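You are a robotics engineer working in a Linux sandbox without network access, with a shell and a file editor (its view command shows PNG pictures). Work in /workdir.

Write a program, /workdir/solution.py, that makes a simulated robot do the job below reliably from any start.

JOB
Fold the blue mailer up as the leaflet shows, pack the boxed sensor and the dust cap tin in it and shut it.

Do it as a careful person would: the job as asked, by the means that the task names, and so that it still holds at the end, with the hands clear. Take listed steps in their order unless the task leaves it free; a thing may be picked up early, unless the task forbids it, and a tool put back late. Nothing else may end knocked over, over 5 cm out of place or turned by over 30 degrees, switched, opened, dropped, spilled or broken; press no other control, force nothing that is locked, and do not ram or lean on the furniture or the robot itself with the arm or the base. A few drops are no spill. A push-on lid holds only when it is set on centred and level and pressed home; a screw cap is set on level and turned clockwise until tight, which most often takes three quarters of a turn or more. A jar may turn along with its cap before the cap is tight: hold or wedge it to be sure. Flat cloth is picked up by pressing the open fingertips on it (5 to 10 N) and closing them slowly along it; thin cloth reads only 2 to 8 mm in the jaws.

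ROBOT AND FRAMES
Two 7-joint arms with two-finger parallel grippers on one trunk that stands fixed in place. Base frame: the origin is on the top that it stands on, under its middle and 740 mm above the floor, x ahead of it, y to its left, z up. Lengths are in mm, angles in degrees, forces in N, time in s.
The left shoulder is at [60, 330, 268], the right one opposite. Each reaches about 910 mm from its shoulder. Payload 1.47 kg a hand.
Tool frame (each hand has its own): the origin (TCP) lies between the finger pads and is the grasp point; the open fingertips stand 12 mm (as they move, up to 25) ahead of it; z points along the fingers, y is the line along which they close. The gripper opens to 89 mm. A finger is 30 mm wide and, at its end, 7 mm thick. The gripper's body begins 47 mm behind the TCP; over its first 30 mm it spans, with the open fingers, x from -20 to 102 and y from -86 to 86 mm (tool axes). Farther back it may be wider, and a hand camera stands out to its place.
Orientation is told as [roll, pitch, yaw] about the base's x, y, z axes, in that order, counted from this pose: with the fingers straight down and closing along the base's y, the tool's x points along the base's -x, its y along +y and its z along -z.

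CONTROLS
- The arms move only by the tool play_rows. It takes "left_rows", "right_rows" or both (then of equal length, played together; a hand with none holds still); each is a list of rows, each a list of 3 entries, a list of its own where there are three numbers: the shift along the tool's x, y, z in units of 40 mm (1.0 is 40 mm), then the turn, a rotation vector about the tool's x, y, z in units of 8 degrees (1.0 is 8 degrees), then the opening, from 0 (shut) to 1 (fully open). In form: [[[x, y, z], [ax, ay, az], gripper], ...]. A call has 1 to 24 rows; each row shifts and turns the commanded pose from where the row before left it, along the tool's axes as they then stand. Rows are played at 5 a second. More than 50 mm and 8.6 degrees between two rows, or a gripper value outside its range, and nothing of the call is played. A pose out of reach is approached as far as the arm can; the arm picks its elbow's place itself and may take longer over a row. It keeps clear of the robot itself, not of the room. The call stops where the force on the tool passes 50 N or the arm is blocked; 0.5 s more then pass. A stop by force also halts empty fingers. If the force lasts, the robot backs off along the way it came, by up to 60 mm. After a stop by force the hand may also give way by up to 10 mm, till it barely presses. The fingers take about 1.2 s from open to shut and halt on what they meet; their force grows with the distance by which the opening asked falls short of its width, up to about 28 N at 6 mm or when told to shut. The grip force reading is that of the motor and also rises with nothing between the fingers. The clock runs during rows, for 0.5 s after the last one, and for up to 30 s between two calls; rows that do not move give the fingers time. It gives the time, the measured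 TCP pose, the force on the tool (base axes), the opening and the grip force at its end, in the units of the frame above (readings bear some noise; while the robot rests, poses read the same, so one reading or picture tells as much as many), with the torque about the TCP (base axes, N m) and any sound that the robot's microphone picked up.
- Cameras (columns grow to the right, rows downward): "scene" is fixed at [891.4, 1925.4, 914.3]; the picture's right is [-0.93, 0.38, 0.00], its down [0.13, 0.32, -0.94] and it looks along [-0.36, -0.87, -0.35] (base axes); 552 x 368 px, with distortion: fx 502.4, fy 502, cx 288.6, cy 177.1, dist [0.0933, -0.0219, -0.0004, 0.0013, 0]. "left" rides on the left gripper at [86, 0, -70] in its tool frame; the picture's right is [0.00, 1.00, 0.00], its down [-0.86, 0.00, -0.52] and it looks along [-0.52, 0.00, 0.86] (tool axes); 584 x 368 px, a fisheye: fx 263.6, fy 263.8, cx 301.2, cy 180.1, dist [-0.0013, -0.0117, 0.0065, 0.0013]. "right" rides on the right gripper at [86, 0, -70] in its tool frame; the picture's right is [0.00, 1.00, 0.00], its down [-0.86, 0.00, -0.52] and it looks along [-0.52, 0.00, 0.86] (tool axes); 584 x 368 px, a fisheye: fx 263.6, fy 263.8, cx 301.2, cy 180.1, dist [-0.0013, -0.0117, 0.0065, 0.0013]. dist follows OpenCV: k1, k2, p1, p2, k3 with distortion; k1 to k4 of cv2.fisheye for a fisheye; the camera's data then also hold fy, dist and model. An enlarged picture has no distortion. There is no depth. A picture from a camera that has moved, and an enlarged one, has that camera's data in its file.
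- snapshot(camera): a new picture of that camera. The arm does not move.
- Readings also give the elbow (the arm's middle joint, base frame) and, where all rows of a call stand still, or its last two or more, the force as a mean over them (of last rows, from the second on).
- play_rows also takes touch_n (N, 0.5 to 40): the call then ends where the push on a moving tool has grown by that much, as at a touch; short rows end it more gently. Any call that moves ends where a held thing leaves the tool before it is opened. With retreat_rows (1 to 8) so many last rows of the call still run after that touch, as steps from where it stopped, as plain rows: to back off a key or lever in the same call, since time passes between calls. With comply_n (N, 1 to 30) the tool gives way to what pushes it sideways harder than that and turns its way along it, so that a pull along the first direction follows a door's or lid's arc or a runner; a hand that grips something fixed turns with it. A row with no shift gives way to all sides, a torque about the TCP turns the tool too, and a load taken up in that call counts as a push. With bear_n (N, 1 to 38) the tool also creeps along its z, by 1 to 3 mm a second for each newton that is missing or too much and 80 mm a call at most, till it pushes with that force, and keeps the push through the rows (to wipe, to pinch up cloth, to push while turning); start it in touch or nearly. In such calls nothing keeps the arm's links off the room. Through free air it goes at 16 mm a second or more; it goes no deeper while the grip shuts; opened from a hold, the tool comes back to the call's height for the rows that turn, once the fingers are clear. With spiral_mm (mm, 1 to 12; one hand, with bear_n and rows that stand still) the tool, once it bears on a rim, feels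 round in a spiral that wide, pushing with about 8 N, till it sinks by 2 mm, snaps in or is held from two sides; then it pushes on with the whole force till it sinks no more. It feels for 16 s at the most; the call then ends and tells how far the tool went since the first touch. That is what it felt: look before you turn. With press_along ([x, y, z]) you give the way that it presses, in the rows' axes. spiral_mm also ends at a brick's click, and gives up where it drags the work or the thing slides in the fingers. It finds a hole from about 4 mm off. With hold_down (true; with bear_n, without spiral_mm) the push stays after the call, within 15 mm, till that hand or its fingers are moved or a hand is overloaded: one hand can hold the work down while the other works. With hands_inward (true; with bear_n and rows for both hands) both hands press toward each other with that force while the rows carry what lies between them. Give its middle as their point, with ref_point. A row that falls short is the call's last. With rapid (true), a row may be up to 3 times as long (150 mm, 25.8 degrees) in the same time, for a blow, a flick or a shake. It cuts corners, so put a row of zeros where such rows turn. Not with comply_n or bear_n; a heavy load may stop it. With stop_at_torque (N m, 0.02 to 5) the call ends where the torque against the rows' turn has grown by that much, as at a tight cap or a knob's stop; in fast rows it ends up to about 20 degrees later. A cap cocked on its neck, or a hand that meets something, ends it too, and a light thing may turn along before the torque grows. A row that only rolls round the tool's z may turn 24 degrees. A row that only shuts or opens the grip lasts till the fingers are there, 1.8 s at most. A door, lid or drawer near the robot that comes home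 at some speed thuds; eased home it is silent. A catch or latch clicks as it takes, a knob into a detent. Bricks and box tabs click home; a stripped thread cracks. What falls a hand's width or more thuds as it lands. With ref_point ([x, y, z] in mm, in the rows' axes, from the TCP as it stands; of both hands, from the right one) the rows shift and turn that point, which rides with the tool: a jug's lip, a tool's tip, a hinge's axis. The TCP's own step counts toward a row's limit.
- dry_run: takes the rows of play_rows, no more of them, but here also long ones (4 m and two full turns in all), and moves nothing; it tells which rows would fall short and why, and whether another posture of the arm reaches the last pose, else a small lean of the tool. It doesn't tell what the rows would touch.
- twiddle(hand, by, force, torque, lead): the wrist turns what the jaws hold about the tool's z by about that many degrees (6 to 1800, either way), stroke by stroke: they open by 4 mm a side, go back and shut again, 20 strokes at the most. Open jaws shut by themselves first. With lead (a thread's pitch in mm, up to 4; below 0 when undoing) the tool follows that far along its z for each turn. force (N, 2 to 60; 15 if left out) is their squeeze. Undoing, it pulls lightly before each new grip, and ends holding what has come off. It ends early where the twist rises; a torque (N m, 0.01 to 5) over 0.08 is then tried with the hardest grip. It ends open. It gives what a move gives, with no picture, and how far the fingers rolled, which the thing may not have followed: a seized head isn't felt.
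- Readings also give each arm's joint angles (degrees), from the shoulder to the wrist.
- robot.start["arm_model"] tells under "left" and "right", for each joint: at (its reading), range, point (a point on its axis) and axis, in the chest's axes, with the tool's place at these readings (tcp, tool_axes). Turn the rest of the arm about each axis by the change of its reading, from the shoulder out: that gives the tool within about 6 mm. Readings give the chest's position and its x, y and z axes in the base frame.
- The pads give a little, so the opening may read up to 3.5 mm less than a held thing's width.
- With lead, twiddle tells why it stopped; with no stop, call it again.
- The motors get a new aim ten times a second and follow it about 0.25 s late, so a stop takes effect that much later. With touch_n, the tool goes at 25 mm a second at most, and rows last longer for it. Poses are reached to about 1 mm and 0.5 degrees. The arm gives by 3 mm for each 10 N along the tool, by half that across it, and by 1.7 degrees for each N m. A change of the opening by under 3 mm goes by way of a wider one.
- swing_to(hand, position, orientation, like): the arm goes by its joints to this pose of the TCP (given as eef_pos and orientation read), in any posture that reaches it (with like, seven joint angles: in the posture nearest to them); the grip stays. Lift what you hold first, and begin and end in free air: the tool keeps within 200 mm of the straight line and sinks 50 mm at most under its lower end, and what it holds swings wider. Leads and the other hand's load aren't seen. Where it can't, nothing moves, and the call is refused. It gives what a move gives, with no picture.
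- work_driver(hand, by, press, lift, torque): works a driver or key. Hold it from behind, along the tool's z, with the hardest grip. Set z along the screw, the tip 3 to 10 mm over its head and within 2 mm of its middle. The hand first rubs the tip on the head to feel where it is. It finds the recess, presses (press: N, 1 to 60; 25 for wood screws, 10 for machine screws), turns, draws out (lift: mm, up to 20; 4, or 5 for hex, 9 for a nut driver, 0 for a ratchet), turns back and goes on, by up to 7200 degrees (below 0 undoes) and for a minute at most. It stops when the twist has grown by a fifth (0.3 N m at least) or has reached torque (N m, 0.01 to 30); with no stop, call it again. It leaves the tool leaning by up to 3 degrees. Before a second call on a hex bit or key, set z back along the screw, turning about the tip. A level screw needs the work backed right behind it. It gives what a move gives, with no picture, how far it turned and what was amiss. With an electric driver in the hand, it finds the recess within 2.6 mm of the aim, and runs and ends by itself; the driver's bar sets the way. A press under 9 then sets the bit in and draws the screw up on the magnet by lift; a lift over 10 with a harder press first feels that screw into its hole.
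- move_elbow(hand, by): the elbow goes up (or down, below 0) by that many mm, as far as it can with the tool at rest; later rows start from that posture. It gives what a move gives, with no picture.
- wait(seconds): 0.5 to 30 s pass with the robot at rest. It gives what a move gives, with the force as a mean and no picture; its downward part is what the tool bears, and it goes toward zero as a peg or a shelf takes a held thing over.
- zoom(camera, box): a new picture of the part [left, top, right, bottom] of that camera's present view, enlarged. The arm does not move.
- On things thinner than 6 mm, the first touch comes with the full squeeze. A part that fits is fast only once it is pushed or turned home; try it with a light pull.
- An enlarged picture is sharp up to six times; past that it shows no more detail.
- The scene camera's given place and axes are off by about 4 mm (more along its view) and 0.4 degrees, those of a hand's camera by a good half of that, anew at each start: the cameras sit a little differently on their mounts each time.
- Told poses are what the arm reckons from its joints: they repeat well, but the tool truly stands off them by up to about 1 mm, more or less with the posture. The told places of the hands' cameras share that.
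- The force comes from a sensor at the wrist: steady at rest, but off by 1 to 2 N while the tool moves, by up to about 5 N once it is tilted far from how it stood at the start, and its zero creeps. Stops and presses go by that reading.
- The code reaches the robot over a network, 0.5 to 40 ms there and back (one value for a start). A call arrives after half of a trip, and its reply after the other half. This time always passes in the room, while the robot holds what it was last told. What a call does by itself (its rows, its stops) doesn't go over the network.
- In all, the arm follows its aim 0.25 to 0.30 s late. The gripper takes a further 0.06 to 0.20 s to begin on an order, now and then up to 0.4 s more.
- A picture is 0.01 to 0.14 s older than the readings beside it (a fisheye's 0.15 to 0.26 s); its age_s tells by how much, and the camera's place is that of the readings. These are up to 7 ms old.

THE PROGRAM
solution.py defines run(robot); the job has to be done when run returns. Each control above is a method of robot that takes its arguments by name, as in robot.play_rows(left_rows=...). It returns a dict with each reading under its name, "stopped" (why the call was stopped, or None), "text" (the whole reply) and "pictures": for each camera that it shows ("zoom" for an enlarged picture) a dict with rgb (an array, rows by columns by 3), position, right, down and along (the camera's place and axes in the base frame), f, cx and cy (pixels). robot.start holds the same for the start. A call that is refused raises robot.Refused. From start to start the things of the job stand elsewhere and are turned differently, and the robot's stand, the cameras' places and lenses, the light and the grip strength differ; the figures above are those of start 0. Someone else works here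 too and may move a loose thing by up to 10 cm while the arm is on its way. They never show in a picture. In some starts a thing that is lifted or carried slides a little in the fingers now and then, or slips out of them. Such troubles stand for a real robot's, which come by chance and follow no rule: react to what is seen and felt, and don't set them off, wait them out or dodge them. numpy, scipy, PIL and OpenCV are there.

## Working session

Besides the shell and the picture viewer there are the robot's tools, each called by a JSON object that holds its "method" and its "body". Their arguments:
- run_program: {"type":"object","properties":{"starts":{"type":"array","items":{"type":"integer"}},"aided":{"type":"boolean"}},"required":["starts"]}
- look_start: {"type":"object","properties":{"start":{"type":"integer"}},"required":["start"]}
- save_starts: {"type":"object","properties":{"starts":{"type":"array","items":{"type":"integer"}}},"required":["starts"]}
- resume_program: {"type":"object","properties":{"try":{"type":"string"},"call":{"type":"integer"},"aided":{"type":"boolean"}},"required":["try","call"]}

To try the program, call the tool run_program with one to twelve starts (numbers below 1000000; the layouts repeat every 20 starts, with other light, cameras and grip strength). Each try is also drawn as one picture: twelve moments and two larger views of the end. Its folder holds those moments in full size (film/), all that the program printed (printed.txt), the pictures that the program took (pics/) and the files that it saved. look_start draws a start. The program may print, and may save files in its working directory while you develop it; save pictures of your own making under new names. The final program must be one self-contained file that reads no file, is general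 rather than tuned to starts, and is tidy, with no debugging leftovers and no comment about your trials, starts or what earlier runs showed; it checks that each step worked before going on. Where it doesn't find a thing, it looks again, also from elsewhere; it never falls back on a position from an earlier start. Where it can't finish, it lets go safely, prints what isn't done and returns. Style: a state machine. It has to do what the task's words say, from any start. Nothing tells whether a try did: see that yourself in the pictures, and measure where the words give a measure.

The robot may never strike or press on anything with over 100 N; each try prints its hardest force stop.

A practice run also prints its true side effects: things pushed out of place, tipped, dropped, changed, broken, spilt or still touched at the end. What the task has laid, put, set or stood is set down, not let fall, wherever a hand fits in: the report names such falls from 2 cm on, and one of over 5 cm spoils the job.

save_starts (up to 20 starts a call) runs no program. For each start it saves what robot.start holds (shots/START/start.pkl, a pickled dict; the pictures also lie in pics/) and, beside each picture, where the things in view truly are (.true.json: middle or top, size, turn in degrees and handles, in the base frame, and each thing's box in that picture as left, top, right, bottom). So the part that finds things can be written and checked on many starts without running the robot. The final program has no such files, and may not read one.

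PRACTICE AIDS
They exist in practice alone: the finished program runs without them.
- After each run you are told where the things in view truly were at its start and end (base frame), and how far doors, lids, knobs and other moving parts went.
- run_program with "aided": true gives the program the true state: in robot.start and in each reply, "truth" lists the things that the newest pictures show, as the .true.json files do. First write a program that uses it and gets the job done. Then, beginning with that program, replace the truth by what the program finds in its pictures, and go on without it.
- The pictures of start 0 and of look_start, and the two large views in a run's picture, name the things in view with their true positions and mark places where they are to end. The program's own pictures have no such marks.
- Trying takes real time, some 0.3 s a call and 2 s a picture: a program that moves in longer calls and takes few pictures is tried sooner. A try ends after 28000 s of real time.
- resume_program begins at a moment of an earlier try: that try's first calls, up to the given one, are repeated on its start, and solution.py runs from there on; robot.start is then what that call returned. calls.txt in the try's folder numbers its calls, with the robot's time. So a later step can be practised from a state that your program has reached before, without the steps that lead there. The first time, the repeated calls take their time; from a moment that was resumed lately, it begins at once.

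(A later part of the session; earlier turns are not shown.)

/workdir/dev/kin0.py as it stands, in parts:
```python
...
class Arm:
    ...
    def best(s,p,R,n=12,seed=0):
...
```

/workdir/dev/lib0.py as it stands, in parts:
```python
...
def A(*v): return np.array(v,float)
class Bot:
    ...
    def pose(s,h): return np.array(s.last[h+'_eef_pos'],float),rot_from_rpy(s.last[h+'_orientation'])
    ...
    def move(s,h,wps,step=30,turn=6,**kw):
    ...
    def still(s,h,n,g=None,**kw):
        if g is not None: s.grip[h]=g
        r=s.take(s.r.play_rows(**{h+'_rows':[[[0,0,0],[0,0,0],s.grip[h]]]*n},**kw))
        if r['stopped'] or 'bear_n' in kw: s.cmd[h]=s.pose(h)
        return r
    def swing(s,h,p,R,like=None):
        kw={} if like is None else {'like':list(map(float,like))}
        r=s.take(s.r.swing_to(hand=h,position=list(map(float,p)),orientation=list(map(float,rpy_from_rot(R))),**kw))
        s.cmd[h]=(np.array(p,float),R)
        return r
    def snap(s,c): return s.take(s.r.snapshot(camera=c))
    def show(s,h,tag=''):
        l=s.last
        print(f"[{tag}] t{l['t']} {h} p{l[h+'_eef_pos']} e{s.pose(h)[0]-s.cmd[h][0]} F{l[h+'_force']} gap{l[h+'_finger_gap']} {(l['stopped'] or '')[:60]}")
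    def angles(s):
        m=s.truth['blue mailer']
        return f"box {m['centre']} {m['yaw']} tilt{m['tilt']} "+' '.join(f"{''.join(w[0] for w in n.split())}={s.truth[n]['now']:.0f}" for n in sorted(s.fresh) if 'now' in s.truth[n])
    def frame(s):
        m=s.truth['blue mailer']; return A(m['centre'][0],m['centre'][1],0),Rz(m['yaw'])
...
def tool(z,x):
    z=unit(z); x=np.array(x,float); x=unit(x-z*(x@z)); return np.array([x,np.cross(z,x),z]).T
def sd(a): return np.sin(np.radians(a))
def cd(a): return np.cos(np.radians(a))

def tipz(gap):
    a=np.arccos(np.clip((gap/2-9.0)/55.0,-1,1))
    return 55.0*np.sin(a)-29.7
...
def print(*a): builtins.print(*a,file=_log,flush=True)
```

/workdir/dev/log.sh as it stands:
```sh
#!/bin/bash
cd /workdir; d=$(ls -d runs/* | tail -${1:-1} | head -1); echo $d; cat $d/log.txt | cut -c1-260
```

{"method": "run_program", "body": {"starts": [1], "aided": true}}

```text
start 1: the program ran to its end; ended at 138 s after 113 calls; force stops 0; side effects: none; picture: runs/008_start1/film.png
truly, at the start (base frame, mm): blue mailer middle [243.0, 254.0, 2.0], turned -29.0 degrees; boxed sensor middle [202.0, 22.0, 10.0], turned -65.0 degrees; blue mailer inside top [245.0, 257.0, 3.0], turned -29.0 degrees; dust cap tin middle [389.0, -189.0, 9.0], turned -56.0 degrees; blue mailer right lid wing middle [411.0, 351.0, 2.0], turned to 0.0 degrees (shut 90.0, open 0.0); blue mailer lid middle [324.0, 399.0, 2.0], turned to -0.0 degrees (shut 90.0, open 0.0); blue mailer right back ear middle [378.0, 273.0, 2.0], turned to 0.0 degrees (shut 90.0, open 0.0); blue mailer tuck flap middle [363.0, 468.0, 2.0], turned to -0.0 degrees (shut 90.0, open 0.0); blue mailer right inner wall middle [406.0, 163.0, 2.0], turned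 to 0.0 degrees (shut 90.0, open 0.0); blue mailer right front ear middle [298.0, 129.0, 2.0], turned to -0.0 degrees (shut 90.0, open 0.0); blue mailer right wall top middle [377.0, 179.0, 2.0], turned to 0.0 degrees (shut 90.0, open 0.0); blue mailer back wall middle [284.0, 327.0, 2.0], turned to -0.0 degrees (shut 90.0, open 0.0); blue mailer right outer wall middle [347.0, 196.0, 2.0], turned to -0.0 degrees (shut 90.0, open 0.0); blue mailer left lid wing middle [238.0, 448.0, 2.0], turned to 0.0 degrees (shut 90.0, open 0.0); blue mailer left back ear middle [189.0, 379.0, 2.0], turned to 0.0 degrees (shut 90.0, open 0.0); blue mailer front wall middle [202.0, 181.0, 2.0], turned to 0.0 degrees (shut 90.0, open 0.0)
truly, at the end (base frame, mm): blue mailer middle [243.0, 254.0, 2.0], turned -29.0 degrees; boxed sensor middle [202.0, 22.0, 10.0], turned -65.0 degrees; blue mailer inside top [245.0, 257.0, 3.0], turned -29.0 degrees; dust cap tin middle [389.0, -189.0, 9.0], turned -56.0 degrees; blue mailer right lid wing middle [411.0, 351.0, 2.0], turned to 0.0 degrees (shut 90.0, open 0.0); blue mailer lid middle [324.0, 399.0, 2.0], turned to -0.0 degrees (shut 90.0, open 0.0); blue mailer right back ear middle [378.0, 273.0, 2.0], turned to 0.0 degrees (shut 90.0, open 0.0); blue mailer tuck flap middle [363.0, 468.0, 2.0], turned to -0.0 degrees (shut 90.0, open 0.0); blue mailer back wall middle [284.0, 327.0, 2.0], turned to -0.0 degrees (shut 90.0, open 0.0); blue mailer right outer wall middle [347.0, 196.0, 2.0], turned to -0.0 degrees (shut 90.0, open 0.0); blue mailer left lid wing middle [238.0, 448.0, 2.0], turned to 0.0 degrees (shut 90.0, open 0.0); blue mailer right wall top middle [377.0, 179.0, 2.0], turned to 0.0 degrees (shut 90.0, open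 0.0); blue mailer right inner wall middle [406.0, 163.0, 2.0], turned to 0.0 degrees (shut 90.0, open 0.0); blue mailer left back ear middle [189.0, 379.0, 2.0], turned to 0.0 degrees (shut 90.0, open 0.0); blue mailer right front ear middle [298.0, 129.0, 2.0], turned to -0.0 degrees (shut 90.0, open 0.0); blue mailer left outer wall middle [139.0, 312.0, 2.0], turned to -0.0 degrees (shut 90.0, open 0.0)
truly, parts that move: blue mailer right lid wing turns from 90 (shut) to 0 (open) degrees: 0 at the start, 0 to 0 on the way, 0 at the end; blue mailer lid turns from 90 (shut) to 0 (open) degrees: -0 at the start, -0 to -0 on the way, -0 at the end; blue mailer right back ear turns from 90 (shut) to 0 (open) degrees: 0 at the start, 0 to 0 on the way, 0 at the end; blue mailer tuck flap turns from 90 (shut) to 0 (open) degrees: -0 at the start, -0 to -0 on the way, -0 at the end; blue mailer right inner wall turns from 90 (shut) to 0 (open) degrees: 0 at the start, 0 to 0 on the way, 0 at the end; blue mailer right front ear turns from 90 (shut) to 0 (open) degrees: -0 at the start, -0 to -0 on the way, -0 at the end; blue mailer right wall top turns from 90 (shut) to 0 (open) degrees: 0 at the start, 0 to 0 on the way, 0 at the end; blue mailer back wall turns from 90 (shut) to 0 (open) degrees: -0 at the start, -0 to -0 on the way, -0 at the end
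```

```bash
/workdir/dev/log.sh
```

```text
runs/008_start1
0 x 0 24.6 [-0.002, -0.002, 1.0] 24.7 [-1.3, 0.0, 3.3]
0 x 5 24.6 [0.0, 0.087, 0.996] 25.2 [-1.1, 0.0, 3.6]
0 x 10 24.8 [0.0, 0.174, 0.985] 25.5 [0.6, -0.1, 0.8]
0 x 20 24.3 [0.002, 0.345, 0.938] 25.6 [-1.4, 0.0, 4.0]
0 x 35 22.8 [-0.0, 0.572, 0.82] 24.2 [-0.5, 0.0, 3.6]
0 x 50 20.5 [0.0, 0.767, 0.641] 21.2 [0.0, -0.1, 4.3]
0 y 5 25.6 [-0.084, 0.0, 0.996] 26.0 [-1.1, -0.3, 3.8]
0 y 10 26.6 [-0.172, -0.003, 0.985] 27.1 [-0.3, -0.4, 0.5]
0 y 20 28.1 [-0.347, 0.002, 0.938] 28.7 [0.2, -0.1, 0.2]
0 y 35 28.7 [-0.568, -0.004, 0.823] 29.4 [-0.6, -0.8, 3.8]
0 y 50 27.5 [-0.769, 0.0, 0.639] 28.1 [0.1, -0.9, 4.6]
1 x 0 12.1 [0.0, 0.002, 1.0] 12.3 [-0.4, 0.0, 3.0]
1 x 5 15.8 [0.002, 0.08, 0.997] 16.7 [0.0, 0.2, 3.1]
1 x 10 20.2 [0.002, 0.174, 0.985] 21.0 [-0.6, -0.2, 3.2]
1 x 20 27.8 [0.0, 0.34, 0.94] 29.0 [0.0, -0.5, 2.9]
1 x 35 38.2 [0.0, 0.576, 0.817] 39.3 [0.5, -0.4, 2.6]
1 x 50 46.8 [0.002, 0.766, 0.643] 47.0 [1.4, -0.2, 2.7]
1 y 5 13.5 [-0.087, 0.002, 0.996] 13.6 [-0.1, 0.5, 3.9]
1 y 10 14.6 [-0.175, 0.002, 0.985] 14.9 [-0.2, 0.4, 1.5]
1 y 20 16.6 [-0.34, 0.0, 0.94] 17.0 [0.2, -0.2, 1.2]
1 y 35 18.4 [-0.572, 0.0, 0.82] 19.3 [-1.7, -1.3, 8.8]
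1 y 50 19.3 [-0.765, 0.0, 0.644] 20.2 [-0.2, -0.8, 4.9]
```

```bash
cd /workdir; cat > dev/e6.py <<'EOF'
def run(robot):
    b=Bot(robot); arm={h:Arm(robot.start,h) for h in('left','right')}
    c,M=b.frame()
    W=lambda x,y,z:c+M@A(x,y,z)
    RL=M@tool((-sd(30),0,-cd(30)),(0,-1,0))
    p=W(55,20,3)-RL[:,2]*25
    b.still('left',1,0)
    b.swing('left',p+A(0,0,100),RL,arm['left'].best(p,RL))
    r=b.move('left',[(p+A(0,0,8),RL,0)])
    r=b.still('left',8,bear_n=25,hold_down=True,press_along=list(RL.T@A(0,0,-1))); b.show('left','hold')
    h='right'
    def attempt(RR,off,g,name,first=False):
        print('==',name)
        p=W(-45,-120,0)-RR@off
        if first: b.swing(h,p+A(0,0,100),RR,arm[h].best(p,RR))
        b.move(h,[(p+A(0,0,60),RR,g)]); b.still(h,4)
        b.move(h,[(p+A(0,0,3),RR)])
        b.still(h,5,bear_n=2,press_along=list(RR.T@A(0,0,-1))); b.show(h,'down')
        p=b.cmd[h][0]
        for k in (5,7,8,9,10,11,12,13,14):
            b.move(h,[(p+M@A(0,k,0),RR)]); b.show(h,k)
            if abs(b.last[h+'_force'][0])>7: break
        p=b.cmd[h][0]
        for a in (4,10,20):
            q=p+M@A(0,60*(1-cd(a)),60*sd(a))
            b.move(h,[(q,RR)],step=5); b.show(h,a); b.snap('scene');print('   ',b.last['left_force'],b.angles()[:70])
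        b.move(h,[(q+M@A(0,-25,0),RR)],step=8); b.snap('scene'); print(b.angles()[:70])
        return b.truth['front wall']['now']>4
    RR=M@tool((0,sd(3.5),-cd(3.5)),(-1,0,0)); sg=np.sign(RR[:,1]@M[:,1])
    if attempt(RR,A(0,-sg*44.4,12.2),1,'pad',True): return
    RR=M@tool((0,0,-1),(0,-1,0))
    if attempt(RR,A(-15.5,0,24.6),0,'side0'): return
    RR=M@tool((0,-sd(12),-cd(12)),(0,-1,0))
    if attempt(RR,A(-15,0,24.6),0,'side lean over'): return
EOF
cat dev/lib0.py dev/kin0.py dev/e6.py > solution.py
```

```text
(no output)
```

{"method": "run_program", "body": {"starts": [6], "aided": true}}

```text
start 6: the program ran to its end; ended at 64 s after 63 calls; force stops 0; side effects: mailer is still touched; picture: runs/009_start6/film.png
truly, at the start (base frame, mm): blue mailer middle [211.0, 130.0, 2.0], turned 90.0 degrees; boxed sensor middle [317.0, -60.0, 10.0], turned 67.0 degrees; blue mailer inside top [207.0, 130.0, 3.0], turned 90.0 degrees; dust cap tin middle [302.0, -199.0, 9.0], turned 39.0 degrees; blue mailer right front ear middle [293.0, 239.0, 2.0], turned to -0.0 degrees (shut 90.0, open 0.0); blue mailer front wall middle [295.0, 131.0, 2.0], turned to 0.0 degrees (shut 90.0, open 0.0); blue mailer right wall top middle [210.0, 283.0, 2.0], turned to 0.0 degrees (shut 90.0, open 0.0); blue mailer right outer wall middle [211.0, 249.0, 2.0], turned to -0.0 degrees (shut 90.0, open 0.0); blue mailer right inner wall middle [210.0, 317.0, 2.0], turned to 0.0 degrees (shut 90.0, open 0.0); blue mailer left inner wall middle [212.0, -56.0, 2.0], turned to 0.0 degrees (shut 90.0, open 0.0); blue mailer left front ear middle [295.0, 23.0, 2.0], turned to -0.0 degrees (shut 90.0, open 0.0); blue mailer left wall top middle [212.0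, -22.0, 2.0], turned to 0.0 degrees (shut 90.0, open 0.0); blue mailer left outer wall middle [212.0, 11.0, 2.0], turned to -0.0 degrees (shut 90.0, open 0.0); blue mailer right back ear middle [128.0, 238.0, 2.0], turned to 0.0 degrees (shut 90.0, open 0.0); blue mailer back wall middle [127.0, 130.0, 2.0], turned to -0.0 degrees (shut 90.0, open 0.0); blue mailer left back ear middle [129.0, 21.0, 2.0], turned to 0.0 degrees (shut 90.0, open 0.0)
truly, at the end (base frame, mm): blue mailer middle [207.0, 129.0, 2.0], turned 87.0 degrees; boxed sensor middle [317.0, -60.0, 10.0], turned 67.0 degrees; blue mailer inside top [203.0, 129.0, 3.0], turned 87.0 degrees; dust cap tin middle [302.0, -199.0, 9.0], turned 39.0 degrees; blue mailer right outer wall middle [213.0, 248.0, 2.0], turned to 0.0 degrees (shut 90.0, open 0.0); blue mailer right back ear middle [130.0, 241.0, 2.0], turned to 0.0 degrees (shut 90.0, open 0.0); blue mailer front wall middle [291.0, 125.0, 2.0], turned to 0.1 degrees (shut 90.0, open 0.0); blue mailer right wall top middle [215.0, 281.0, 2.0], turned to -0.0 degrees (shut 90.0, open 0.0); blue mailer back wall middle [123.0, 133.0, 2.0], turned to 0.0 degrees (shut 90.0, open 0.0); blue mailer left front ear middle [284.0, 16.0, 2.0], turned to 0.0 degrees (shut 90.0, open 0.0); blue mailer right front ear middle [295.0, 233.0, 2.0], turned to 0.0 degrees (shut 90.0, open 0.0); blue mailer right inner wall middle [216.0, 315.0, 2.0], turned to -0.0 degrees (shut 90.0, open 0.0); blue mailer right lid wing middle [45.0, 236.0, 2.0], turned to 0.0 degrees (shut 90.0, open 0.0); blue mailer lid middle [41.0, 137.0, 2.0], turned to -0.0 degrees (shut 90.0, open 0.0); blue mailer left outer wall middle [201.0, 10.0, 2.0], turned to 0.1 degrees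 (shut 90.0, open 0.0); blue mailer left back ear middle [119.0, 25.0, 2.0], turned to 0.0 degrees (shut 90.0, open 0.0)
truly, parts that move: blue mailer right front ear turns from 90 (shut) to 0 (open) degrees: -0 at the start, -0 to -0 on the way, 0 at the end; blue mailer front wall turns from 90 (shut) to 0 (open) degrees: 0 at the start, 0 to 8.2 on the way, 0.1 at the end; blue mailer right wall top turns from 90 (shut) to 0 (open) degrees: 0 at the start, 0 to 0 on the way, -0 at the end; blue mailer right outer wall turns from 90 (shut) to 0 (open) degrees: -0 at the start, -0 to -0 on the way, 0 at the end; blue mailer right inner wall turns from 90 (shut) to 0 (open) degrees: 0 at the start, 0 to 0 on the way, -0 at the end; blue mailer left inner wall turns from 90 (shut) to 0 (open) degrees: 0 at the start, 0 to 0 on the way, -0 at the end; blue mailer left front ear turns from 90 (shut) to 0 (open) degrees: -0 at the start, -0 to -0 on the way, 0 at the end; blue mailer left wall top turns from 90 (shut) to 0 (open) degrees: 0 at the start, 0 to 0 on the way, -0 at the end
```

```bash
/workdir/dev/log.sh
```

```text
runs/009_start6
[hold] t10.5 left p[191.5, 197.4, 24.4] e[0. 0. 0.] F[-4.9, 0.8, 25.4] gap0.0 
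== pad
[down] t21.5 right p[287.1, 84.8, 14.3] e[0. 0. 0.] F[-0.3, -0.2, 1.1] gap88.8 
[5] t22.2 right p[283.2, 84.9, 14.1] e[ 1.1  0.1 -0.2] F[1.1, 0.2, 2.0] gap88.8 
[7] t23.0 right p[282.4, 84.9, 14.2] e[ 2.3  0.1 -0.1] F[3.3, 0.3, 1.8] gap88.8 
[8] t23.7 right p[282.1, 84.7, 14.2] e[ 3.  -0.1 -0.1] F[5.3, 1.0, 0.8] gap88.8 
[9] t24.5 right p[282.0, 84.7, 14.1] e[ 3.9 -0.1 -0.2] F[5.8, 0.1, 1.0] gap88.8 
[10] t25.2 right p[281.6, 84.5, 14.1] e[ 4.5 -0.3 -0.2] F[6.8, 0.2, 0.5] gap88.8 
[11] t26.0 right p[281.4, 84.4, 14.1] e[ 5.3 -0.4 -0.2] F[7.6, -0.5, 0.8] gap89.1 
[4] t26.7 right p[280.6, 83.5, 17.8] e[ 4.6 -1.3 -0.7] F[7.1, -0.2, -0.5] gap89.1 
    [-4.4, 0.2, 25.3] box [210.0, 130.0, 2.0] 90.0 tilt0 bw=0 fw=3 lfe=-0 liw=-0 low=0 lwt=-
[10] t27.7 right p[279.2, 83.1, 23.0] e[ 4.  -1.7 -1.7] F[7.0, -0.9, -1.3] gap88.8 
    [-4.6, 0.4, 25.3] box [210.0, 130.0, 2.0] 89.0 tilt0 bw=0 fw=8 lfe=-0 liw=-0 low=0 lwt=-
[20] t28.9 right p[272.4, 84.5, 34.0] e[-0.1 -0.3 -0.8] F[-0.2, -0.1, 0.2] gap88.8 
    [-4.8, 0.1, 25.2] box [210.0, 130.0, 2.0] 89.0 tilt0 bw=0 fw=0 lfe=0 liw=-0 low=0 lwt=-0
box [210.0, 130.0, 2.0] 89.0 tilt0 bw=0 fw=0 lfe=0 low=0 lwt=-0 l=-0 r
== side0
[down] t37.9 right p[347.0, 84.9, 23.5] e[0. 0. 0.] F[0.1, -0.1, 2.1] gap0.0 
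[5] t38.6 right p[341.5, 84.8, 23.4] e[-0.5 -0.1 -0.1] F[1.3, -0.2, 1.9] gap0.0 
[7] t39.4 right p[340.0, 84.7, 23.4] e[ 0.  -0.2 -0.1] F[1.5, 0.0, 2.4] gap0.0 
[8] t40.1 right p[339.1, 84.9, 23.6] e[0.1 0.  0.1] F[1.5, -0.5, 2.7] gap0.0 
[9] t40.9 right p[338.9, 84.9, 23.6] e[0.9 0.  0.1] F[2.6, 0.9, 1.9] gap0.0 
[10] t41.6 right p[338.8, 84.9, 23.7] e[1.8 0.  0.2] F[4.3, 0.8, 1.6] gap0.0 
[11] t42.4 right p[338.6, 84.6, 23.7] e[ 2.6 -0.3  0.2] F[5.3, 1.7, 1.0] gap0.0 
[12] t43.1 right p[338.5, 84.6, 23.9] e[ 3.5 -0.3  0.4] F[6.3, 0.9, 0.7] gap0.0 
[13] t43.9 right p[338.0, 84.1, 23.9] e[ 4.  -0.8  0.4] F[7.5, -0.3, 1.2] gap0.0 
[4] t44.6 right p[337.2, 83.4, 26.7] e[ 3.3 -1.5 -1. ] F[7.1, 0.0, -1.0] gap0.0 
    [-4.7, 0.1, 25.4] box [209.0, 129.0, 2.0] 89.0 tilt0 bw=0 fw=3 lfe=-0 low=0 lwt=-0 l=-0 
[10] t45.6 right p[335.9, 82.8, 31.8] e[ 2.8 -2.1 -2.1] F[6.4, -1.6, -1.2] gap0.0 
    [-4.9, 0.3, 25.2] box [208.0, 129.0, 2.0] 88.0 tilt0 bw=0 fw=8 lfe=-0 low=0 lwt=-0 l=-0 
[20] t46.9 right p[329.7, 84.9, 43.1] e[-0.7  0.  -0.9] F[-0.1, 0.1, -0.1] gap0.0 
    [-5.3, 0.1, 25.5] box [208.0, 129.0, 2.0] 88.0 tilt0 bw=0 fw=0 lfe=0 low=0 lwt=-0 l=-0 r
box [208.0, 129.0, 2.0] 88.0 tilt0 bw=0 fw=0 lbe=0 lfe=0 low=0 l=-0 rb
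== side lean over
[down] t53.3 right p[340.2, 85.0, 26.2] e[0. 0. 0.] F[0.0, 0.2, 2.1] gap0.0 
[5] t54.0 right p[336.2, 84.7, 26.1] e[ 1.  -0.3 -0.1] F[1.5, 0.3, 2.3] gap0.0 
[7] t54.8 right p[333.5, 84.5, 26.1] e[ 0.3 -0.5 -0.1] F[1.8, -0.1, 2.9] gap0.0 
[8] t55.5 right p[332.7, 84.5, 26.0] e[ 0.5 -0.5 -0.2] F[2.0, -0.2, 3.0] gap0.0 
[9] t56.2 right p[331.9, 85.1, 26.1] e[ 0.7  0.1 -0.1] F[2.0, -0.2, 2.9] gap0.0 
[10] t57.0 right p[331.5, 85.0, 26.1] e[ 1.3  0.  -0.1] F[3.1, -0.3, 2.9] gap0.0 
[11] t57.8 right p[331.4, 84.8, 25.9] e[ 2.2 -0.2 -0.3] F[4.5, 0.7, 2.0] gap0.0 
[12] t58.5 right p[331.2, 84.7, 25.9] e[ 3.  -0.3 -0.3] F[6.6, 0.6, 1.7] gap0.0 
[13] t59.2 right p[330.5, 84.1, 26.1] e[ 3.3 -0.9 -0.1] F[7.3, 1.0, 1.6] gap0.0 
[4] t60.0 right p[329.7, 83.3, 28.7] e[ 2.6 -1.7 -1.7] F[7.2, -0.1, -0.5] gap0.0 
    [-5.2, -0.2, 25.4] box [207.0, 129.0, 2.0] 87.0 tilt0 bw=0 fw=2 lfe=0 low=0 lwt=-0 l=-0 r
[10] t61.0 right p[328.8, 83.4, 34.1] e[ 2.5 -1.6 -2.5] F[6.0, 0.1, -1.6] gap0.0 
    [-5.1, 0.1, 25.2] box [207.0, 129.0, 2.0] 87.0 tilt0 bw=0 fw=6 lfe=0 low=0 lwt=-0 l=-0 r
[20] t62.2 right p[323.0, 84.3, 45.7] e[-0.6 -0.7 -1. ] F[0.2, 0.1, -0.2] gap0.0 
    [-5.2, -0.1, 25.0] box [207.0, 129.0, 2.0] 87.0 tilt0 bw=0 fw=0 lfe=0 low=0 lwt=-0 l=-0 r
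box [207.0, 129.0, 2.0] 87.0 tilt0 bw=0 fw=0 lbe=0 lfe=0 low=0 l=-0 rb
```

```bash
cd /workdir; cat > dev/e7.py <<'EOF'
def run(robot):
    b=Bot(robot); arm={h:Arm(robot.start,h) for h in('left','right')}
    c,M=b.frame()
    W=lambda x,y,z:c+M@A(x,y,z)
    RL=M@tool((-sd(35),-0.35,-cd(35)),(0,1,0))
    p=W(25,35,3)-RL[:,2]*25
    b.still('left',1,0)
    q=arm['left'].best(p,RL); print(q)
    b.swing('left',p+A(0,0,100),RL,q)
    r=b.move('left',[(p+A(0,0,12),RL,0)])
    r=b.still('left',8,bear_n=25,hold_down=True,press_along=list(RL.T@A(0,0,-1))); b.show('left','hold')
    h='right'
    RR=M@tool((0,0,-1),(0,-1,0)); off=A(-15.5,0,24.6)
    p=W(25,-120,0)-RR@off
    b.still(h,1,0)
    b.swing(h,p+A(0,0,100),RR,arm[h].best(p,RR))
    b.move(h,[(p+A(0,0,3),RR)])
    b.still(h,5,bear_n=2,press_along=list(RR.T@A(0,0,-1))); b.show(h,'down')
    p=b.cmd[h][0]
    for k in (7,10,12,13,14,15,16):
        b.move(h,[(p+M@A(0,k,0),RR)]); b.show(h,k)
        if abs(b.last[h+'_force'][0])>8: break
    p=b.cmd[h][0]; e=(M.T@(p-b.pose(h)[0]))[1]; p=p-M@A(0,e,0)
    def rep(tag):
        b.still(h,2); F=-M.T@np.array(b.last[h+'_force']); pp,Q=b.pose(h); tip=M.T@(pp+Q@off-c); b.snap('scene')
        a=b.truth['front wall']['now']
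        mom=-(F[2]*(tip[1]+53.6)-F[1]*(tip[2]-0.5))
        print(tag,'angle',a,'tip',tip,'F',F,'M',round(mom),'box',b.truth['blue mailer']['centre'],b.truth['blue mailer']['yaw'],'ear',b.truth['left front ear']['now'])
    for a in (3,6,9,12,16,20,25,30,35,40,45):
        q=p+M@A(0,60*(1-cd(a))+e*cd(a),60*sd(a)+2*min(1,a/8)-0.4*e*sd(a))
        b.move(h,[(q,RR)],step=5); rep(a)
    b.move(h,[(q+M@A(0,-35,5),RR)],step=8); rep('free')
    robot.wait(seconds=20); rep('free 20s')
    RR=M@tool((0,sd(40),-cd(40)),(0,-1,0))
    P=lambda y,z:(W(25,y,z)-RR@off,RR)
    b.move(h,[P(-135,50),P(-135,13)]); rep('low')
    for a in (30,45,60,75,90,105,120,135):
        r=40
        for k in np.arange(max(20,a-50),a+1,5):
            pass
        b.move(h,[P(-53.6-r*cd(k)-1.5*sd(k),max(13,1.5+r*sd(k))) for k in np.arange(20,a+1,10).tolist()+[a]],step=10); rep(a)
        if a in (60,90,105,120,135):
            b.move(h,[P(-53.6-r*cd(k),max(13,1.5+r*sd(k))) for k in np.arange(a,19,-10).tolist()]+[P(-130,13)],step=10); rep('  free')
    robot.wait(seconds=30); rep('free 30s')
EOF
cat dev/lib0.py dev/kin0.py dev/e7.py > solution.py
```

```text
(no output)
```

{"method": "run_program", "body": {"starts": [6], "aided": true}}

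```text
start 6: the program crashed; ended at 2 s after 2 calls; force stops 0; side effects: none; picture: runs/010_start6/film.png
truly, at the start (base frame, mm): blue mailer middle [211.0, 130.0, 2.0], turned 90.0 degrees; boxed sensor middle [317.0, -60.0, 10.0], turned 67.0 degrees; blue mailer inside top [207.0, 130.0, 3.0], turned 90.0 degrees; dust cap tin middle [302.0, -199.0, 9.0], turned 39.0 degrees; blue mailer right front ear middle [293.0, 239.0, 2.0], turned to -0.0 degrees (shut 90.0, open 0.0); blue mailer front wall middle [295.0, 131.0, 2.0], turned to 0.0 degrees (shut 90.0, open 0.0); blue mailer right wall top middle [210.0, 283.0, 2.0], turned to 0.0 degrees (shut 90.0, open 0.0); blue mailer right outer wall middle [211.0, 249.0, 2.0], turned to -0.0 degrees (shut 90.0, open 0.0); blue mailer right inner wall middle [210.0, 317.0, 2.0], turned to 0.0 degrees (shut 90.0, open 0.0); blue mailer left inner wall middle [212.0, -56.0, 2.0], turned to 0.0 degrees (shut 90.0, open 0.0); blue mailer left front ear middle [295.0, 23.0, 2.0], turned to -0.0 degrees (shut 90.0, open 0.0); blue mailer left wall top middle [212.0, -22.0, 2.0], turned to 0.0 degrees (shut 90.0, open 0.0); blue mailer left outer wall middle [212.0, 11.0, 2.0], turned to -0.0 degrees (shut 90.0, open 0.0); blue mailer right back ear middle [128.0, 238.0, 2.0], turned to 0.0 degrees (shut 90.0, open 0.0); blue mailer back wall middle [127.0, 130.0, 2.0], turned to -0.0 degrees (shut 90.0, open 0.0); blue mailer left back ear middle [129.0, 21.0, 2.0], turned to 0.0 degrees (shut 90.0, open 0.0)
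truly, at the end (base frame, mm): blue mailer middle [211.0, 130.0, 2.0], turned 90.0 degrees; boxed sensor middle [317.0, -60.0, 10.0], turned 67.0 degrees; blue mailer inside top [207.0, 130.0, 3.0], turned 90.0 degrees; dust cap tin middle [302.0, -199.0, 9.0], turned 39.0 degrees; blue mailer right front ear middle [293.0, 239.0, 2.0], turned to -0.0 degrees (shut 90.0, open 0.0); blue mailer front wall middle [295.0, 131.0, 2.0], turned to 0.0 degrees (shut 90.0, open 0.0); blue mailer right wall top middle [210.0, 283.0, 2.0], turned to 0.0 degrees (shut 90.0, open 0.0); blue mailer right outer wall middle [211.0, 249.0, 2.0], turned to -0.0 degrees (shut 90.0, open 0.0); blue mailer right inner wall middle [210.0, 317.0, 2.0], turned to 0.0 degrees (shut 90.0, open 0.0); blue mailer left inner wall middle [212.0, -56.0, 2.0], turned to 0.0 degrees (shut 90.0, open 0.0); blue mailer left front ear middle [295.0, 23.0, 2.0], turned to -0.0 degrees (shut 90.0, open 0.0); blue mailer left wall top middle [212.0, -22.0, 2.0], turned to 0.0 degrees (shut 90.0, open 0.0); blue mailer left outer wall middle [212.0, 11.0, 2.0], turned to -0.0 degrees (shut 90.0, open 0.0); blue mailer right back ear middle [128.0, 238.0, 2.0], turned to 0.0 degrees (shut 90.0, open 0.0); blue mailer back wall middle [127.0, 130.0, 2.0], turned to -0.0 degrees (shut 90.0, open 0.0); blue mailer left back ear middle [129.0, 21.0, 2.0], turned to 0.0 degrees (shut 90.0, open 0.0)
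truly, parts that move: blue mailer right front ear turns from 90 (shut) to 0 (open) degrees: -0 at the start, -0 to -0 on the way, -0 at the end; blue mailer front wall turns from 90 (shut) to 0 (open) degrees: 0 at the start, 0 to 0 on the way, 0 at the end; blue mailer right wall top turns from 90 (shut) to 0 (open) degrees: 0 at the start, 0 to 0 on the way, 0 at the end; blue mailer right outer wall turns from 90 (shut) to 0 (open) degrees: -0 at the start, -0 to -0 on the way, -0 at the end; blue mailer right inner wall turns from 90 (shut) to 0 (open) degrees: 0 at the start, 0 to 0 on the way, 0 at the end; blue mailer left inner wall turns from 90 (shut) to 0 (open) degrees: 0 at the start, 0 to 0 on the way, 0 at the end; blue mailer left front ear turns from 90 (shut) to 0 (open) degrees: -0 at the start, -0 to -0 on the way, -0 at the end; blue mailer left wall top turns from 90 (shut) to 0 (open) degrees: 0 at the start, 0 to 0 on the way, 0 at the end
Traceback (most recent call last):
  File "solution.py", line 130, in run
    b.swing('left',p+A(0,0,100),RL,q)
    ~~~~~~~^^^^^^^^^^^^^^^^^^^^^^^^^^
  File "solution.py", line 54, in swing
    r=s.take(s.r.swing_to(hand=h,position=list(map(float,p)),orientation=list(map(float,rpy_from_rot(R))),**kw))
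             ~~~~~~~~~~~~^^^^^^^^^^^^^^^^^^^^^^^^^^^^^^^^^^^^^^^^^^^^^^^^^^^^^^^^^^^^^^^^^^^^^^^^^^^^^^^^^^^^^^
Refused: it found no way there; nothing moved
```

```bash
/workdir/dev/log.sh
```

```text
runs/010_start6
None
```

```bash
cd /workdir; sed -i 's/RL=M@tool((-sd(35),-0.35,-cd(35)),(0,1,0))/RL=M@tool((-sd(42),0.15,-cd(42)),(0,-1,0))/; s/p=W(25,35,3)-RL/p=W(35,35,6)-RL/; s/W(25,-120,0)/W(30,-120,0)/; s/W(25,y,z)/W(30,y,z)/' dev/e7.py
cat dev/lib0.py dev/kin0.py dev/e7.py > solution.py
```

```text
(no output)
```

{"method": "run_program", "body": {"starts": [6], "aided": true}}

```text
start 6: the program ran to its end; ended at 150 s after 96 calls; force stops 1, the hardest at 50 N; side effects: mailer is still touched; picture: runs/011_start6/film.png
truly, at the start (base frame, mm): blue mailer middle [211.0, 130.0, 2.0], turned 90.0 degrees; boxed sensor middle [317.0, -60.0, 10.0], turned 67.0 degrees; blue mailer inside top [207.0, 130.0, 3.0], turned 90.0 degrees; dust cap tin middle [302.0, -199.0, 9.0], turned 39.0 degrees; blue mailer right front ear middle [293.0, 239.0, 2.0], turned to -0.0 degrees (shut 90.0, open 0.0); blue mailer front wall middle [295.0, 131.0, 2.0], turned to 0.0 degrees (shut 90.0, open 0.0); blue mailer right wall top middle [210.0, 283.0, 2.0], turned to 0.0 degrees (shut 90.0, open 0.0); blue mailer right outer wall middle [211.0, 249.0, 2.0], turned to -0.0 degrees (shut 90.0, open 0.0); blue mailer right inner wall middle [210.0, 317.0, 2.0], turned to 0.0 degrees (shut 90.0, open 0.0); blue mailer left inner wall middle [212.0, -56.0, 2.0], turned to 0.0 degrees (shut 90.0, open 0.0); blue mailer left front ear middle [295.0, 23.0, 2.0], turned to -0.0 degrees (shut 90.0, open 0.0); blue mailer left wall top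 middle [212.0, -22.0, 2.0], turned to 0.0 degrees (shut 90.0, open 0.0); blue mailer left outer wall middle [212.0, 11.0, 2.0], turned to -0.0 degrees (shut 90.0, open 0.0); blue mailer right back ear middle [128.0, 238.0, 2.0], turned to 0.0 degrees (shut 90.0, open 0.0); blue mailer back wall middle [127.0, 130.0, 2.0], turned to -0.0 degrees (shut 90.0, open 0.0); blue mailer left back ear middle [129.0, 21.0, 2.0], turned to 0.0 degrees (shut 90.0, open 0.0)
truly, at the end (base frame, mm): blue mailer middle [208.0, 129.0, 2.0], turned 90.0 degrees; boxed sensor middle [317.0, -60.0, 10.0], turned 67.0 degrees; blue mailer inside top [204.0, 129.0, 3.0], turned 90.0 degrees; dust cap tin middle [302.0, -199.0, 9.0], turned 39.0 degrees; blue mailer right outer wall middle [208.0, 248.0, 2.0], turned to 0.0 degrees (shut 90.0, open 0.0); blue mailer back wall middle [124.0, 130.0, 2.0], turned to 0.0 degrees (shut 90.0, open 0.0); blue mailer right back ear middle [126.0, 238.0, 2.0], turned to 0.0 degrees (shut 90.0, open 0.0); blue mailer front wall middle [291.0, 129.0, 2.0], turned to 0.0 degrees (shut 90.0, open 0.0); blue mailer right wall top middle [208.0, 282.0, 2.0], turned to -0.0 degrees (shut 90.0, open 0.0); blue mailer right front ear middle [291.0, 238.0, 2.0], turned to 0.1 degrees (shut 90.0, open 0.0); blue mailer right inner wall middle [209.0, 316.0, 2.0], turned to -0.0 degrees (shut 90.0, open 0.0); blue mailer right lid wing middle [41.0, 230.0, 2.0], turned to 0.0 degrees (shut 90.0, open 0.0); blue mailer lid middle [41.0, 130.0, 2.0], turned to -0.0 degrees (shut 90.0, open 0.0); blue mailer left front ear middle [290.0, 21.0, 2.0], turned to 0.0 degrees (shut 90.0, open 0.0); blue mailer left back ear middle [125.0, 21.0, 2.0], turned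 to 0.0 degrees (shut 90.0, open 0.0); blue mailer left outer wall middle [207.0, 10.0, 2.0], turned to 0.0 degrees (shut 90.0, open 0.0)
truly, parts that move: blue mailer right front ear turns from 90 (shut) to 0 (open) degrees: -0 at the start, -0 to 0.1 on the way, 0.1 at the end; blue mailer front wall turns from 90 (shut) to 0 (open) degrees: 0 at the start, 0 to 13 on the way, 0 at the end; blue mailer right wall top turns from 90 (shut) to 0 (open) degrees: 0 at the start, 0 to 0 on the way, -0 at the end; blue mailer right outer wall turns from 90 (shut) to 0 (open) degrees: -0 at the start, -0 to 0.1 on the way, 0 at the end; blue mailer right inner wall turns from 90 (shut) to 0 (open) degrees: 0 at the start, 0 to 0 on the way, -0 at the end; blue mailer left inner wall turns from 90 (shut) to 0 (open) degrees: 0 at the start, 0 to 0 on the way, 0 at the end; blue mailer left front ear turns from 90 (shut) to 0 (open) degrees: -0 at the start, -0 to -0 on the way, 0 at the end; blue mailer left wall top turns from 90 (shut) to 0 (open) degrees: 0 at the start, 0 to 0 on the way, 0 at the end
```

```bash
/workdir/dev/log.sh
```

```text
runs/011_start6
None
[hold] t9.3 left p[179.2, 182.0, 23.6] e[0. 0. 0.] F[-1.2, 2.8, 24.2] gap0.0 
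[down] t18.9 right p[346.7, 160.0, 23.8] e[0. 0. 0.] F[0.1, 0.0, 0.0] gap0.0 
[7] t19.7 right p[340.6, 159.5, 23.8] e[ 0.9 -0.5  0. ] F[2.5, 0.8, 0.0] gap0.0 
[10] t20.5 right p[340.4, 159.5, 23.8] e[ 3.7 -0.5  0. ] F[5.4, 1.1, 0.0] gap0.0 
[12] t21.2 right p[340.3, 159.1, 24.1] e[ 5.6 -0.9  0.3] F[8.0, 0.7, 0.0] gap0.0 
[13] t22.0 right p[340.0, 159.1, 25.2] e[ 6.3 -0.9  1.4] F[9.2, 0.7, -0.1] gap0.0 
3 angle 4.3 tip [  28.9 -113.2    3.6] F [-0.1  8.3  0.8] M 73 box [211.0, 130.0, 2.0] 90.0 ear -0.0
6 angle 7.5 tip [  28.8 -113.1    6.8] F [-0.4  8.3  1.2] M 124 box [211.0, 130.0, 2.0] 90.0 ear -0.0
9 angle 10.7 tip [  28.7 -112.4   10.1] F [-0.2  7.9  1.5] M 164 box [211.0, 130.0, 2.0] 90.0 ear -0.0
12 angle 13.0 tip [  28.4 -111.7   12.8] F [-0.4  7.9  1.9] M 208 box [210.0, 130.0, 2.0] 90.0 ear -0.0
16 angle 0.1 tip [  29.8 -105.1   16.8] F [ 0.1  0.1 -0.1] M -4 box [210.0, 130.0, 2.0] 90.0 ear 0.0
20 angle 0.1 tip [  29.8 -103.3   20.4] F [-0.1  0.1  0. ] M 2 box [210.0, 130.0, 2.0] 90.0 ear 0.0
25 angle 0.1 tip [  30.  -101.8   25.1] F [-0.   0.1  0.2] M 12 box [210.0, 130.0, 2.0] 90.0 ear 0.0
30 angle 0.1 tip [ 29.7 -99.3  29. ] F [-0.1 -0.   0.2] M 9 box [210.0, 130.0, 2.0] 90.0 ear 0.0
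35 angle 0.1 tip [ 29.5 -96.8  34.3] F [ 0.   0.  -0.1] M -4 box [210.0, 130.0, 2.0] 90.0 ear 0.0
40 angle 0.1 tip [ 30.  -94.   38.1] F [-0.1 -0.   0.2] M 8 box [210.0, 130.0, 2.0] 90.0 ear 0.0
45 angle 0.1 tip [ 29.5 -91.6  41.5] F [0.1 0.  0.1] M 4 box [210.0, 130.0, 2.0] 90.0 ear 0.0
free angle 0.1 tip [  29.6 -125.5   46.7] F [0.  0.  0.1] M 7 box [210.0, 130.0, 2.0] 90.0 ear 0.0
free 20s angle 0.1 tip [  29.6 -125.5   46.7] F [0.1 0.  0.2] M 14 box [210.0, 130.0, 2.0] 90.0 ear 0.0
low angle 0.1 tip [  30.  -134.3   19. ] F [ 0.7  0.  -1.4] M -113 box [210.0, 130.0, 2.0] 90.0 ear 0.0
30 angle -0.0 tip [ 29.1 -89.7  20.8] F [ 0.9  3.5 -2.5] M -19 box [209.0, 130.0, 2.0] 90.0 ear 0.0
45 angle 0.0 tip [ 30.3 -82.6  29.5] F [ 0.6 -0.2 -0.5] M -20 box [209.0, 129.0, 2.0] 90.0 ear 0.0
60 angle -0.0 tip [ 30.2 -74.4  36. ] F [ 0.7 -0.3 -0.3] M -17 box [209.0, 130.0, 2.0] 90.0 ear 0.0
  free angle -0.0 tip [  32.8 -126.7   19.1] F [  1.3  -6.3 -11.9] M -987 box [209.0, 130.0, 2.0] 90.0 ear 0.0
75 angle -0.0 tip [ 30.6 -65.1  40. ] F [ 0.7 -0.2 -0.5] M -14 box [208.0, 129.0, 2.0] 90.0 ear 0.0
90 angle -0.0 tip [ 30.  -54.3  41.3] F [ 0.8  0.  -0.7] M 0 box [209.0, 129.0, 2.0] 90.0 ear 0.0
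  free angle -0.0 tip [  32.4 -126.5   19.1] F [  0.5  -6.4 -12.2] M -1009 box [209.0, 129.0, 2.0] 90.0 ear 0.0
105 angle 0.0 tip [ 30.1 -44.   40. ] F [ 0.7 -0.4 -0.7] M -9 box [208.0, 129.0, 2.0] 90.0 ear 0.0
  free angle 0.0 tip [  32.1 -126.9   19.1] F [  1.3  -6.4 -12.7] M -1050 box [208.0, 129.0, 2.0] 90.0 ear 0.0
120 angle 0.0 tip [ 29.9 -33.6  36.6] F [ 0.6 -0.2 -0.8] M 9 box [208.0, 129.0, 2.0] 90.0 ear 0.0
  free angle -0.0 tip [  32.6 -125.4   19.1] F [  1.   -6.4 -12.2] M -995 box [208.0, 129.0, 2.0] 90.0 ear 0.0
135 angle 0.0 tip [ 30.1 -26.3  30.1] F [ 1.8  2.  -0.4] M 70 box [208.0, 129.0, 2.0] 90.0 ear 0.0
  free angle 0.0 tip [  32.5 -126.1   19.2] F [  1.8  -6.2 -12.6] M -1030 box [208.0, 130.0, 2.0] 90.0 ear 0.0
free 30s angle 0.0 tip [  32.5 -126.3   19.2] F [  1.6  -6.1 -12.6] M -1030 box [208.0, 129.0, 2.0] 90.0 ear 0.0
```

```bash
cd /workdir; cat > dev/e7.py <<'EOF'
def run(robot):
    b=Bot(robot); arm={h:Arm(robot.start,h) for h in('left','right')}
    c,M=b.frame()
    W=lambda x,y,z:c+M@A(x,y,z)
    RL=M@tool((-sd(45),0.15,-cd(45)),(0,-1,0))
    p=W(35,40,6)-RL[:,2]*25
    b.still('left',1,0)
    b.swing('left',p+A(0,0,100),RL,None)
    r=b.move('left',[(p+A(0,0,12),RL,0)])
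    r=b.still('left',8,bear_n=34,hold_down=True,press_along=list(RL.T@A(0,0,-1))); b.show('left','hold')
    h='right'
    RR=M@tool((0,sd(5),-cd(5)),(-1,0,0)); sg=np.sign(RR[:,1]@M[:,1]); G=0.5; off=A(0,-sg*22.2,tipz(44.4)-1.5)
    X=28
    p=W(X,-120,1.5)-RR@off
    b.still(h,1,G)
    b.swing(h,p+A(0,0,100),RR,arm[h].best(p,RR))
    b.move(h,[(p+A(0,0,3),RR)])
    b.still(h,8,bear_n=3,press_along=list(RR.T@A(0,0,-1))); b.show(h,'down')
    p=b.cmd[h][0]
    for k in (7,10,13,15,17,19,21):
        b.move(h,[(p+M@A(0,k,-0.5),RR)]); b.show(h,k)
        if abs(b.last[h+'_force'][0])>13: break
    p=b.cmd[h][0]; e=(M.T@(p-b.pose(h)[0]))[1]; p=p-M@A(0,e,0)
    def rep(tag):
        b.still(h,2); F=-M.T@np.array(b.last[h+'_force']); pp,Q=b.pose(h); tip=M.T@(pp+Q@off-c); b.snap('scene')
        a=b.truth['front wall']['now']
        mom=-(F[2]*(tip[1]+53.6)-F[1]*(tip[2]-0.5))
        print(tag,'angle',a,'tip',tip,'F',F,'M',round(mom),'box',b.truth['blue mailer']['centre'],b.truth['blue mailer']['yaw'],'ear',b.truth['left front ear']['now'])
        return a
    for a in (5,10,13,16,19,22,25,30,35,40,45):
        q=p+M@A(0,60*(1-cd(a))+e*cd(a),60*sd(a)+2*min(1,a/8)-0.4*e*sd(a))
        b.move(h,[(q,RR)],step=5)
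        if rep(a)<2: return
    b.move(h,[(q+M@A(0,-35,15),RR)],step=8); rep('free')
    robot.wait(seconds=20)
    if rep('free 20s')<12: return
    RR=M@tool((0,sd(40),-cd(40)),(-1,0,0)); off=A(0,0,24.6)
    P=lambda y,z:(W(X,y,z)-RR@off,RR,0)
    b.move(h,[P(-140,70)]); b.still(h,4); b.move(h,[P(-140,8)]); rep('low')
    for a in (30,45,60,75,90,105,120,135):
        r=45
        b.move(h,[P(-53.6-r*cd(k),max(8,1.5+r*sd(k))) for k in np.arange(10,a,10).tolist()+[a]],step=10); rep(a)
        if a in (60,90,105,120,135):
            b.move(h,[P(-53.6-r*cd(k),max(8,1.5+r*sd(k))) for k in np.arange(a,9,-10).tolist()]+[P(-130,8)],step=10); rep('  free')
    robot.wait(seconds=30); rep('free 30s')
EOF
cat dev/lib0.py dev/kin0.py dev/e7.py > solution.py
```

```text
(no output)
```

{"method": "run_program", "body": {"starts": [6], "aided": true}}

```text
start 6: the program ran to its end; ended at 157 s after 100 calls; force stops 0; side effects: mailer is still touched; mailer right front ear is still touched; picture: runs/012_start6/film.png
truly, at the start (base frame, mm): blue mailer middle [211.0, 130.0, 2.0], turned 90.0 degrees; boxed sensor middle [317.0, -60.0, 10.0], turned 67.0 degrees; blue mailer inside top [207.0, 130.0, 3.0], turned 90.0 degrees; dust cap tin middle [302.0, -199.0, 9.0], turned 39.0 degrees; blue mailer right front ear middle [293.0, 239.0, 2.0], turned to -0.0 degrees (shut 90.0, open 0.0); blue mailer front wall middle [295.0, 131.0, 2.0], turned to 0.0 degrees (shut 90.0, open 0.0); blue mailer right wall top middle [210.0, 283.0, 2.0], turned to 0.0 degrees (shut 90.0, open 0.0); blue mailer right outer wall middle [211.0, 249.0, 2.0], turned to -0.0 degrees (shut 90.0, open 0.0); blue mailer right inner wall middle [210.0, 317.0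, 2.0], turned to 0.0 degrees (shut 90.0, open 0.0); blue mailer left inner wall middle [212.0, -56.0, 2.0], turned to 0.0 degrees (shut 90.0, open 0.0); blue mailer left front ear middle [295.0, 23.0, 2.0], turned to -0.0 degrees (shut 90.0, open 0.0); blue mailer left wall top middle [212.0, -22.0, 2.0], turned to 0.0 degrees (shut 90.0, open 0.0); blue mailer left outer wall middle [212.0, 11.0, 2.0], turned to -0.0 degrees (shut 90.0, open 0.0); blue mailer right back ear middle [128.0, 238.0, 2.0], turned to 0.0 degrees (shut 90.0, open 0.0); blue mailer back wall middle [127.0, 130.0, 2.0], turned to -0.0 degrees (shut 90.0, open 0.0); blue mailer left back ear middle [129.0, 21.0, 2.0], turned to 0.0 degrees (shut 90.0, open 0.0)
truly, at the end (base frame, mm): blue mailer middle [207.0, 128.0, 2.0], turned 88.0 degrees; boxed sensor middle [317.0, -60.0, 10.0], turned 67.0 degrees; blue mailer inside top [203.0, 128.0, 3.0], turned 88.0 degrees; dust cap tin middle [302.0, -199.0, 9.0], turned 39.0 degrees; blue mailer back wall middle [122.0, 131.0, 2.0], turned to 0.1 degrees (shut 90.0, open 0.0); blue mailer right back ear middle [128.0, 239.0, 2.0], turned to 0.1 degrees (shut 90.0, open 0.0); blue mailer right outer wall middle [211.0, 247.0, 2.0], turned to 0.1 degrees (shut 90.0, open 0.0); blue mailer front wall middle [240.0, 127.0, 24.0], turned to 131.0 degrees (shut 90.0, open 0.0); blue mailer right front ear middle [262.0, 213.0, 39.0], turned to -84.6 degrees (shut 90.0, open 0.0); blue mailer right wall top middle [212.0, 281.0, 2.0], turned to -0.0 degrees (shut 90.0, open 0.0); blue mailer right inner wall middle [213.0, 314.0, 2.0], turned to -0.0 degrees (shut 90.0, open 0.0); blue mailer right lid wing middle [43.0, 233.0, 2.0], turned to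 0.0 degrees (shut 90.0, open 0.0); blue mailer lid middle [40.0, 134.0, 2.0], turned to -0.1 degrees (shut 90.0, open 0.0); blue mailer left back ear middle [120.0, 23.0, 2.0], turned to 0.0 degrees (shut 90.0, open 0.0); blue mailer left front ear middle [237.0, 18.0, 24.0], turned to -0.0 degrees (shut 90.0, open 0.0); blue mailer left outer wall middle [202.0, 9.0, 2.0], turned to 0.0 degrees (shut 90.0, open 0.0)
truly, parts that move: blue mailer right front ear turns from 90 (shut) to 0 (open) degrees: -0 at the start, -87 to -0 on the way, -84.6 at the end; blue mailer front wall turns from 90 (shut) to 0 (open) degrees: 0 at the start, 0 to 131.7 on the way, 131 at the end; blue mailer right wall top turns from 90 (shut) to 0 (open) degrees: 0 at the start, 0 to 0 on the way, -0 at the end; blue mailer right outer wall turns from 90 (shut) to 0 (open) degrees: -0 at the start, -0 to 0.1 on the way, 0.1 at the end; blue mailer right inner wall turns from 90 (shut) to 0 (open) degrees: 0 at the start, 0 to 0 on the way, -0 at the end; blue mailer left inner wall turns from 90 (shut) to 0 (open) degrees: 0 at the start, 0 to 0 on the way, 0 at the end; blue mailer left front ear turns from 90 (shut) to 0 (open) degrees: -0 at the start, -0 to -0 on the way, -0 at the end; blue mailer left wall top turns from 90 (shut) to 0 (open) degrees: 0 at the start, 0 to 0 on the way, 0 at the end
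```

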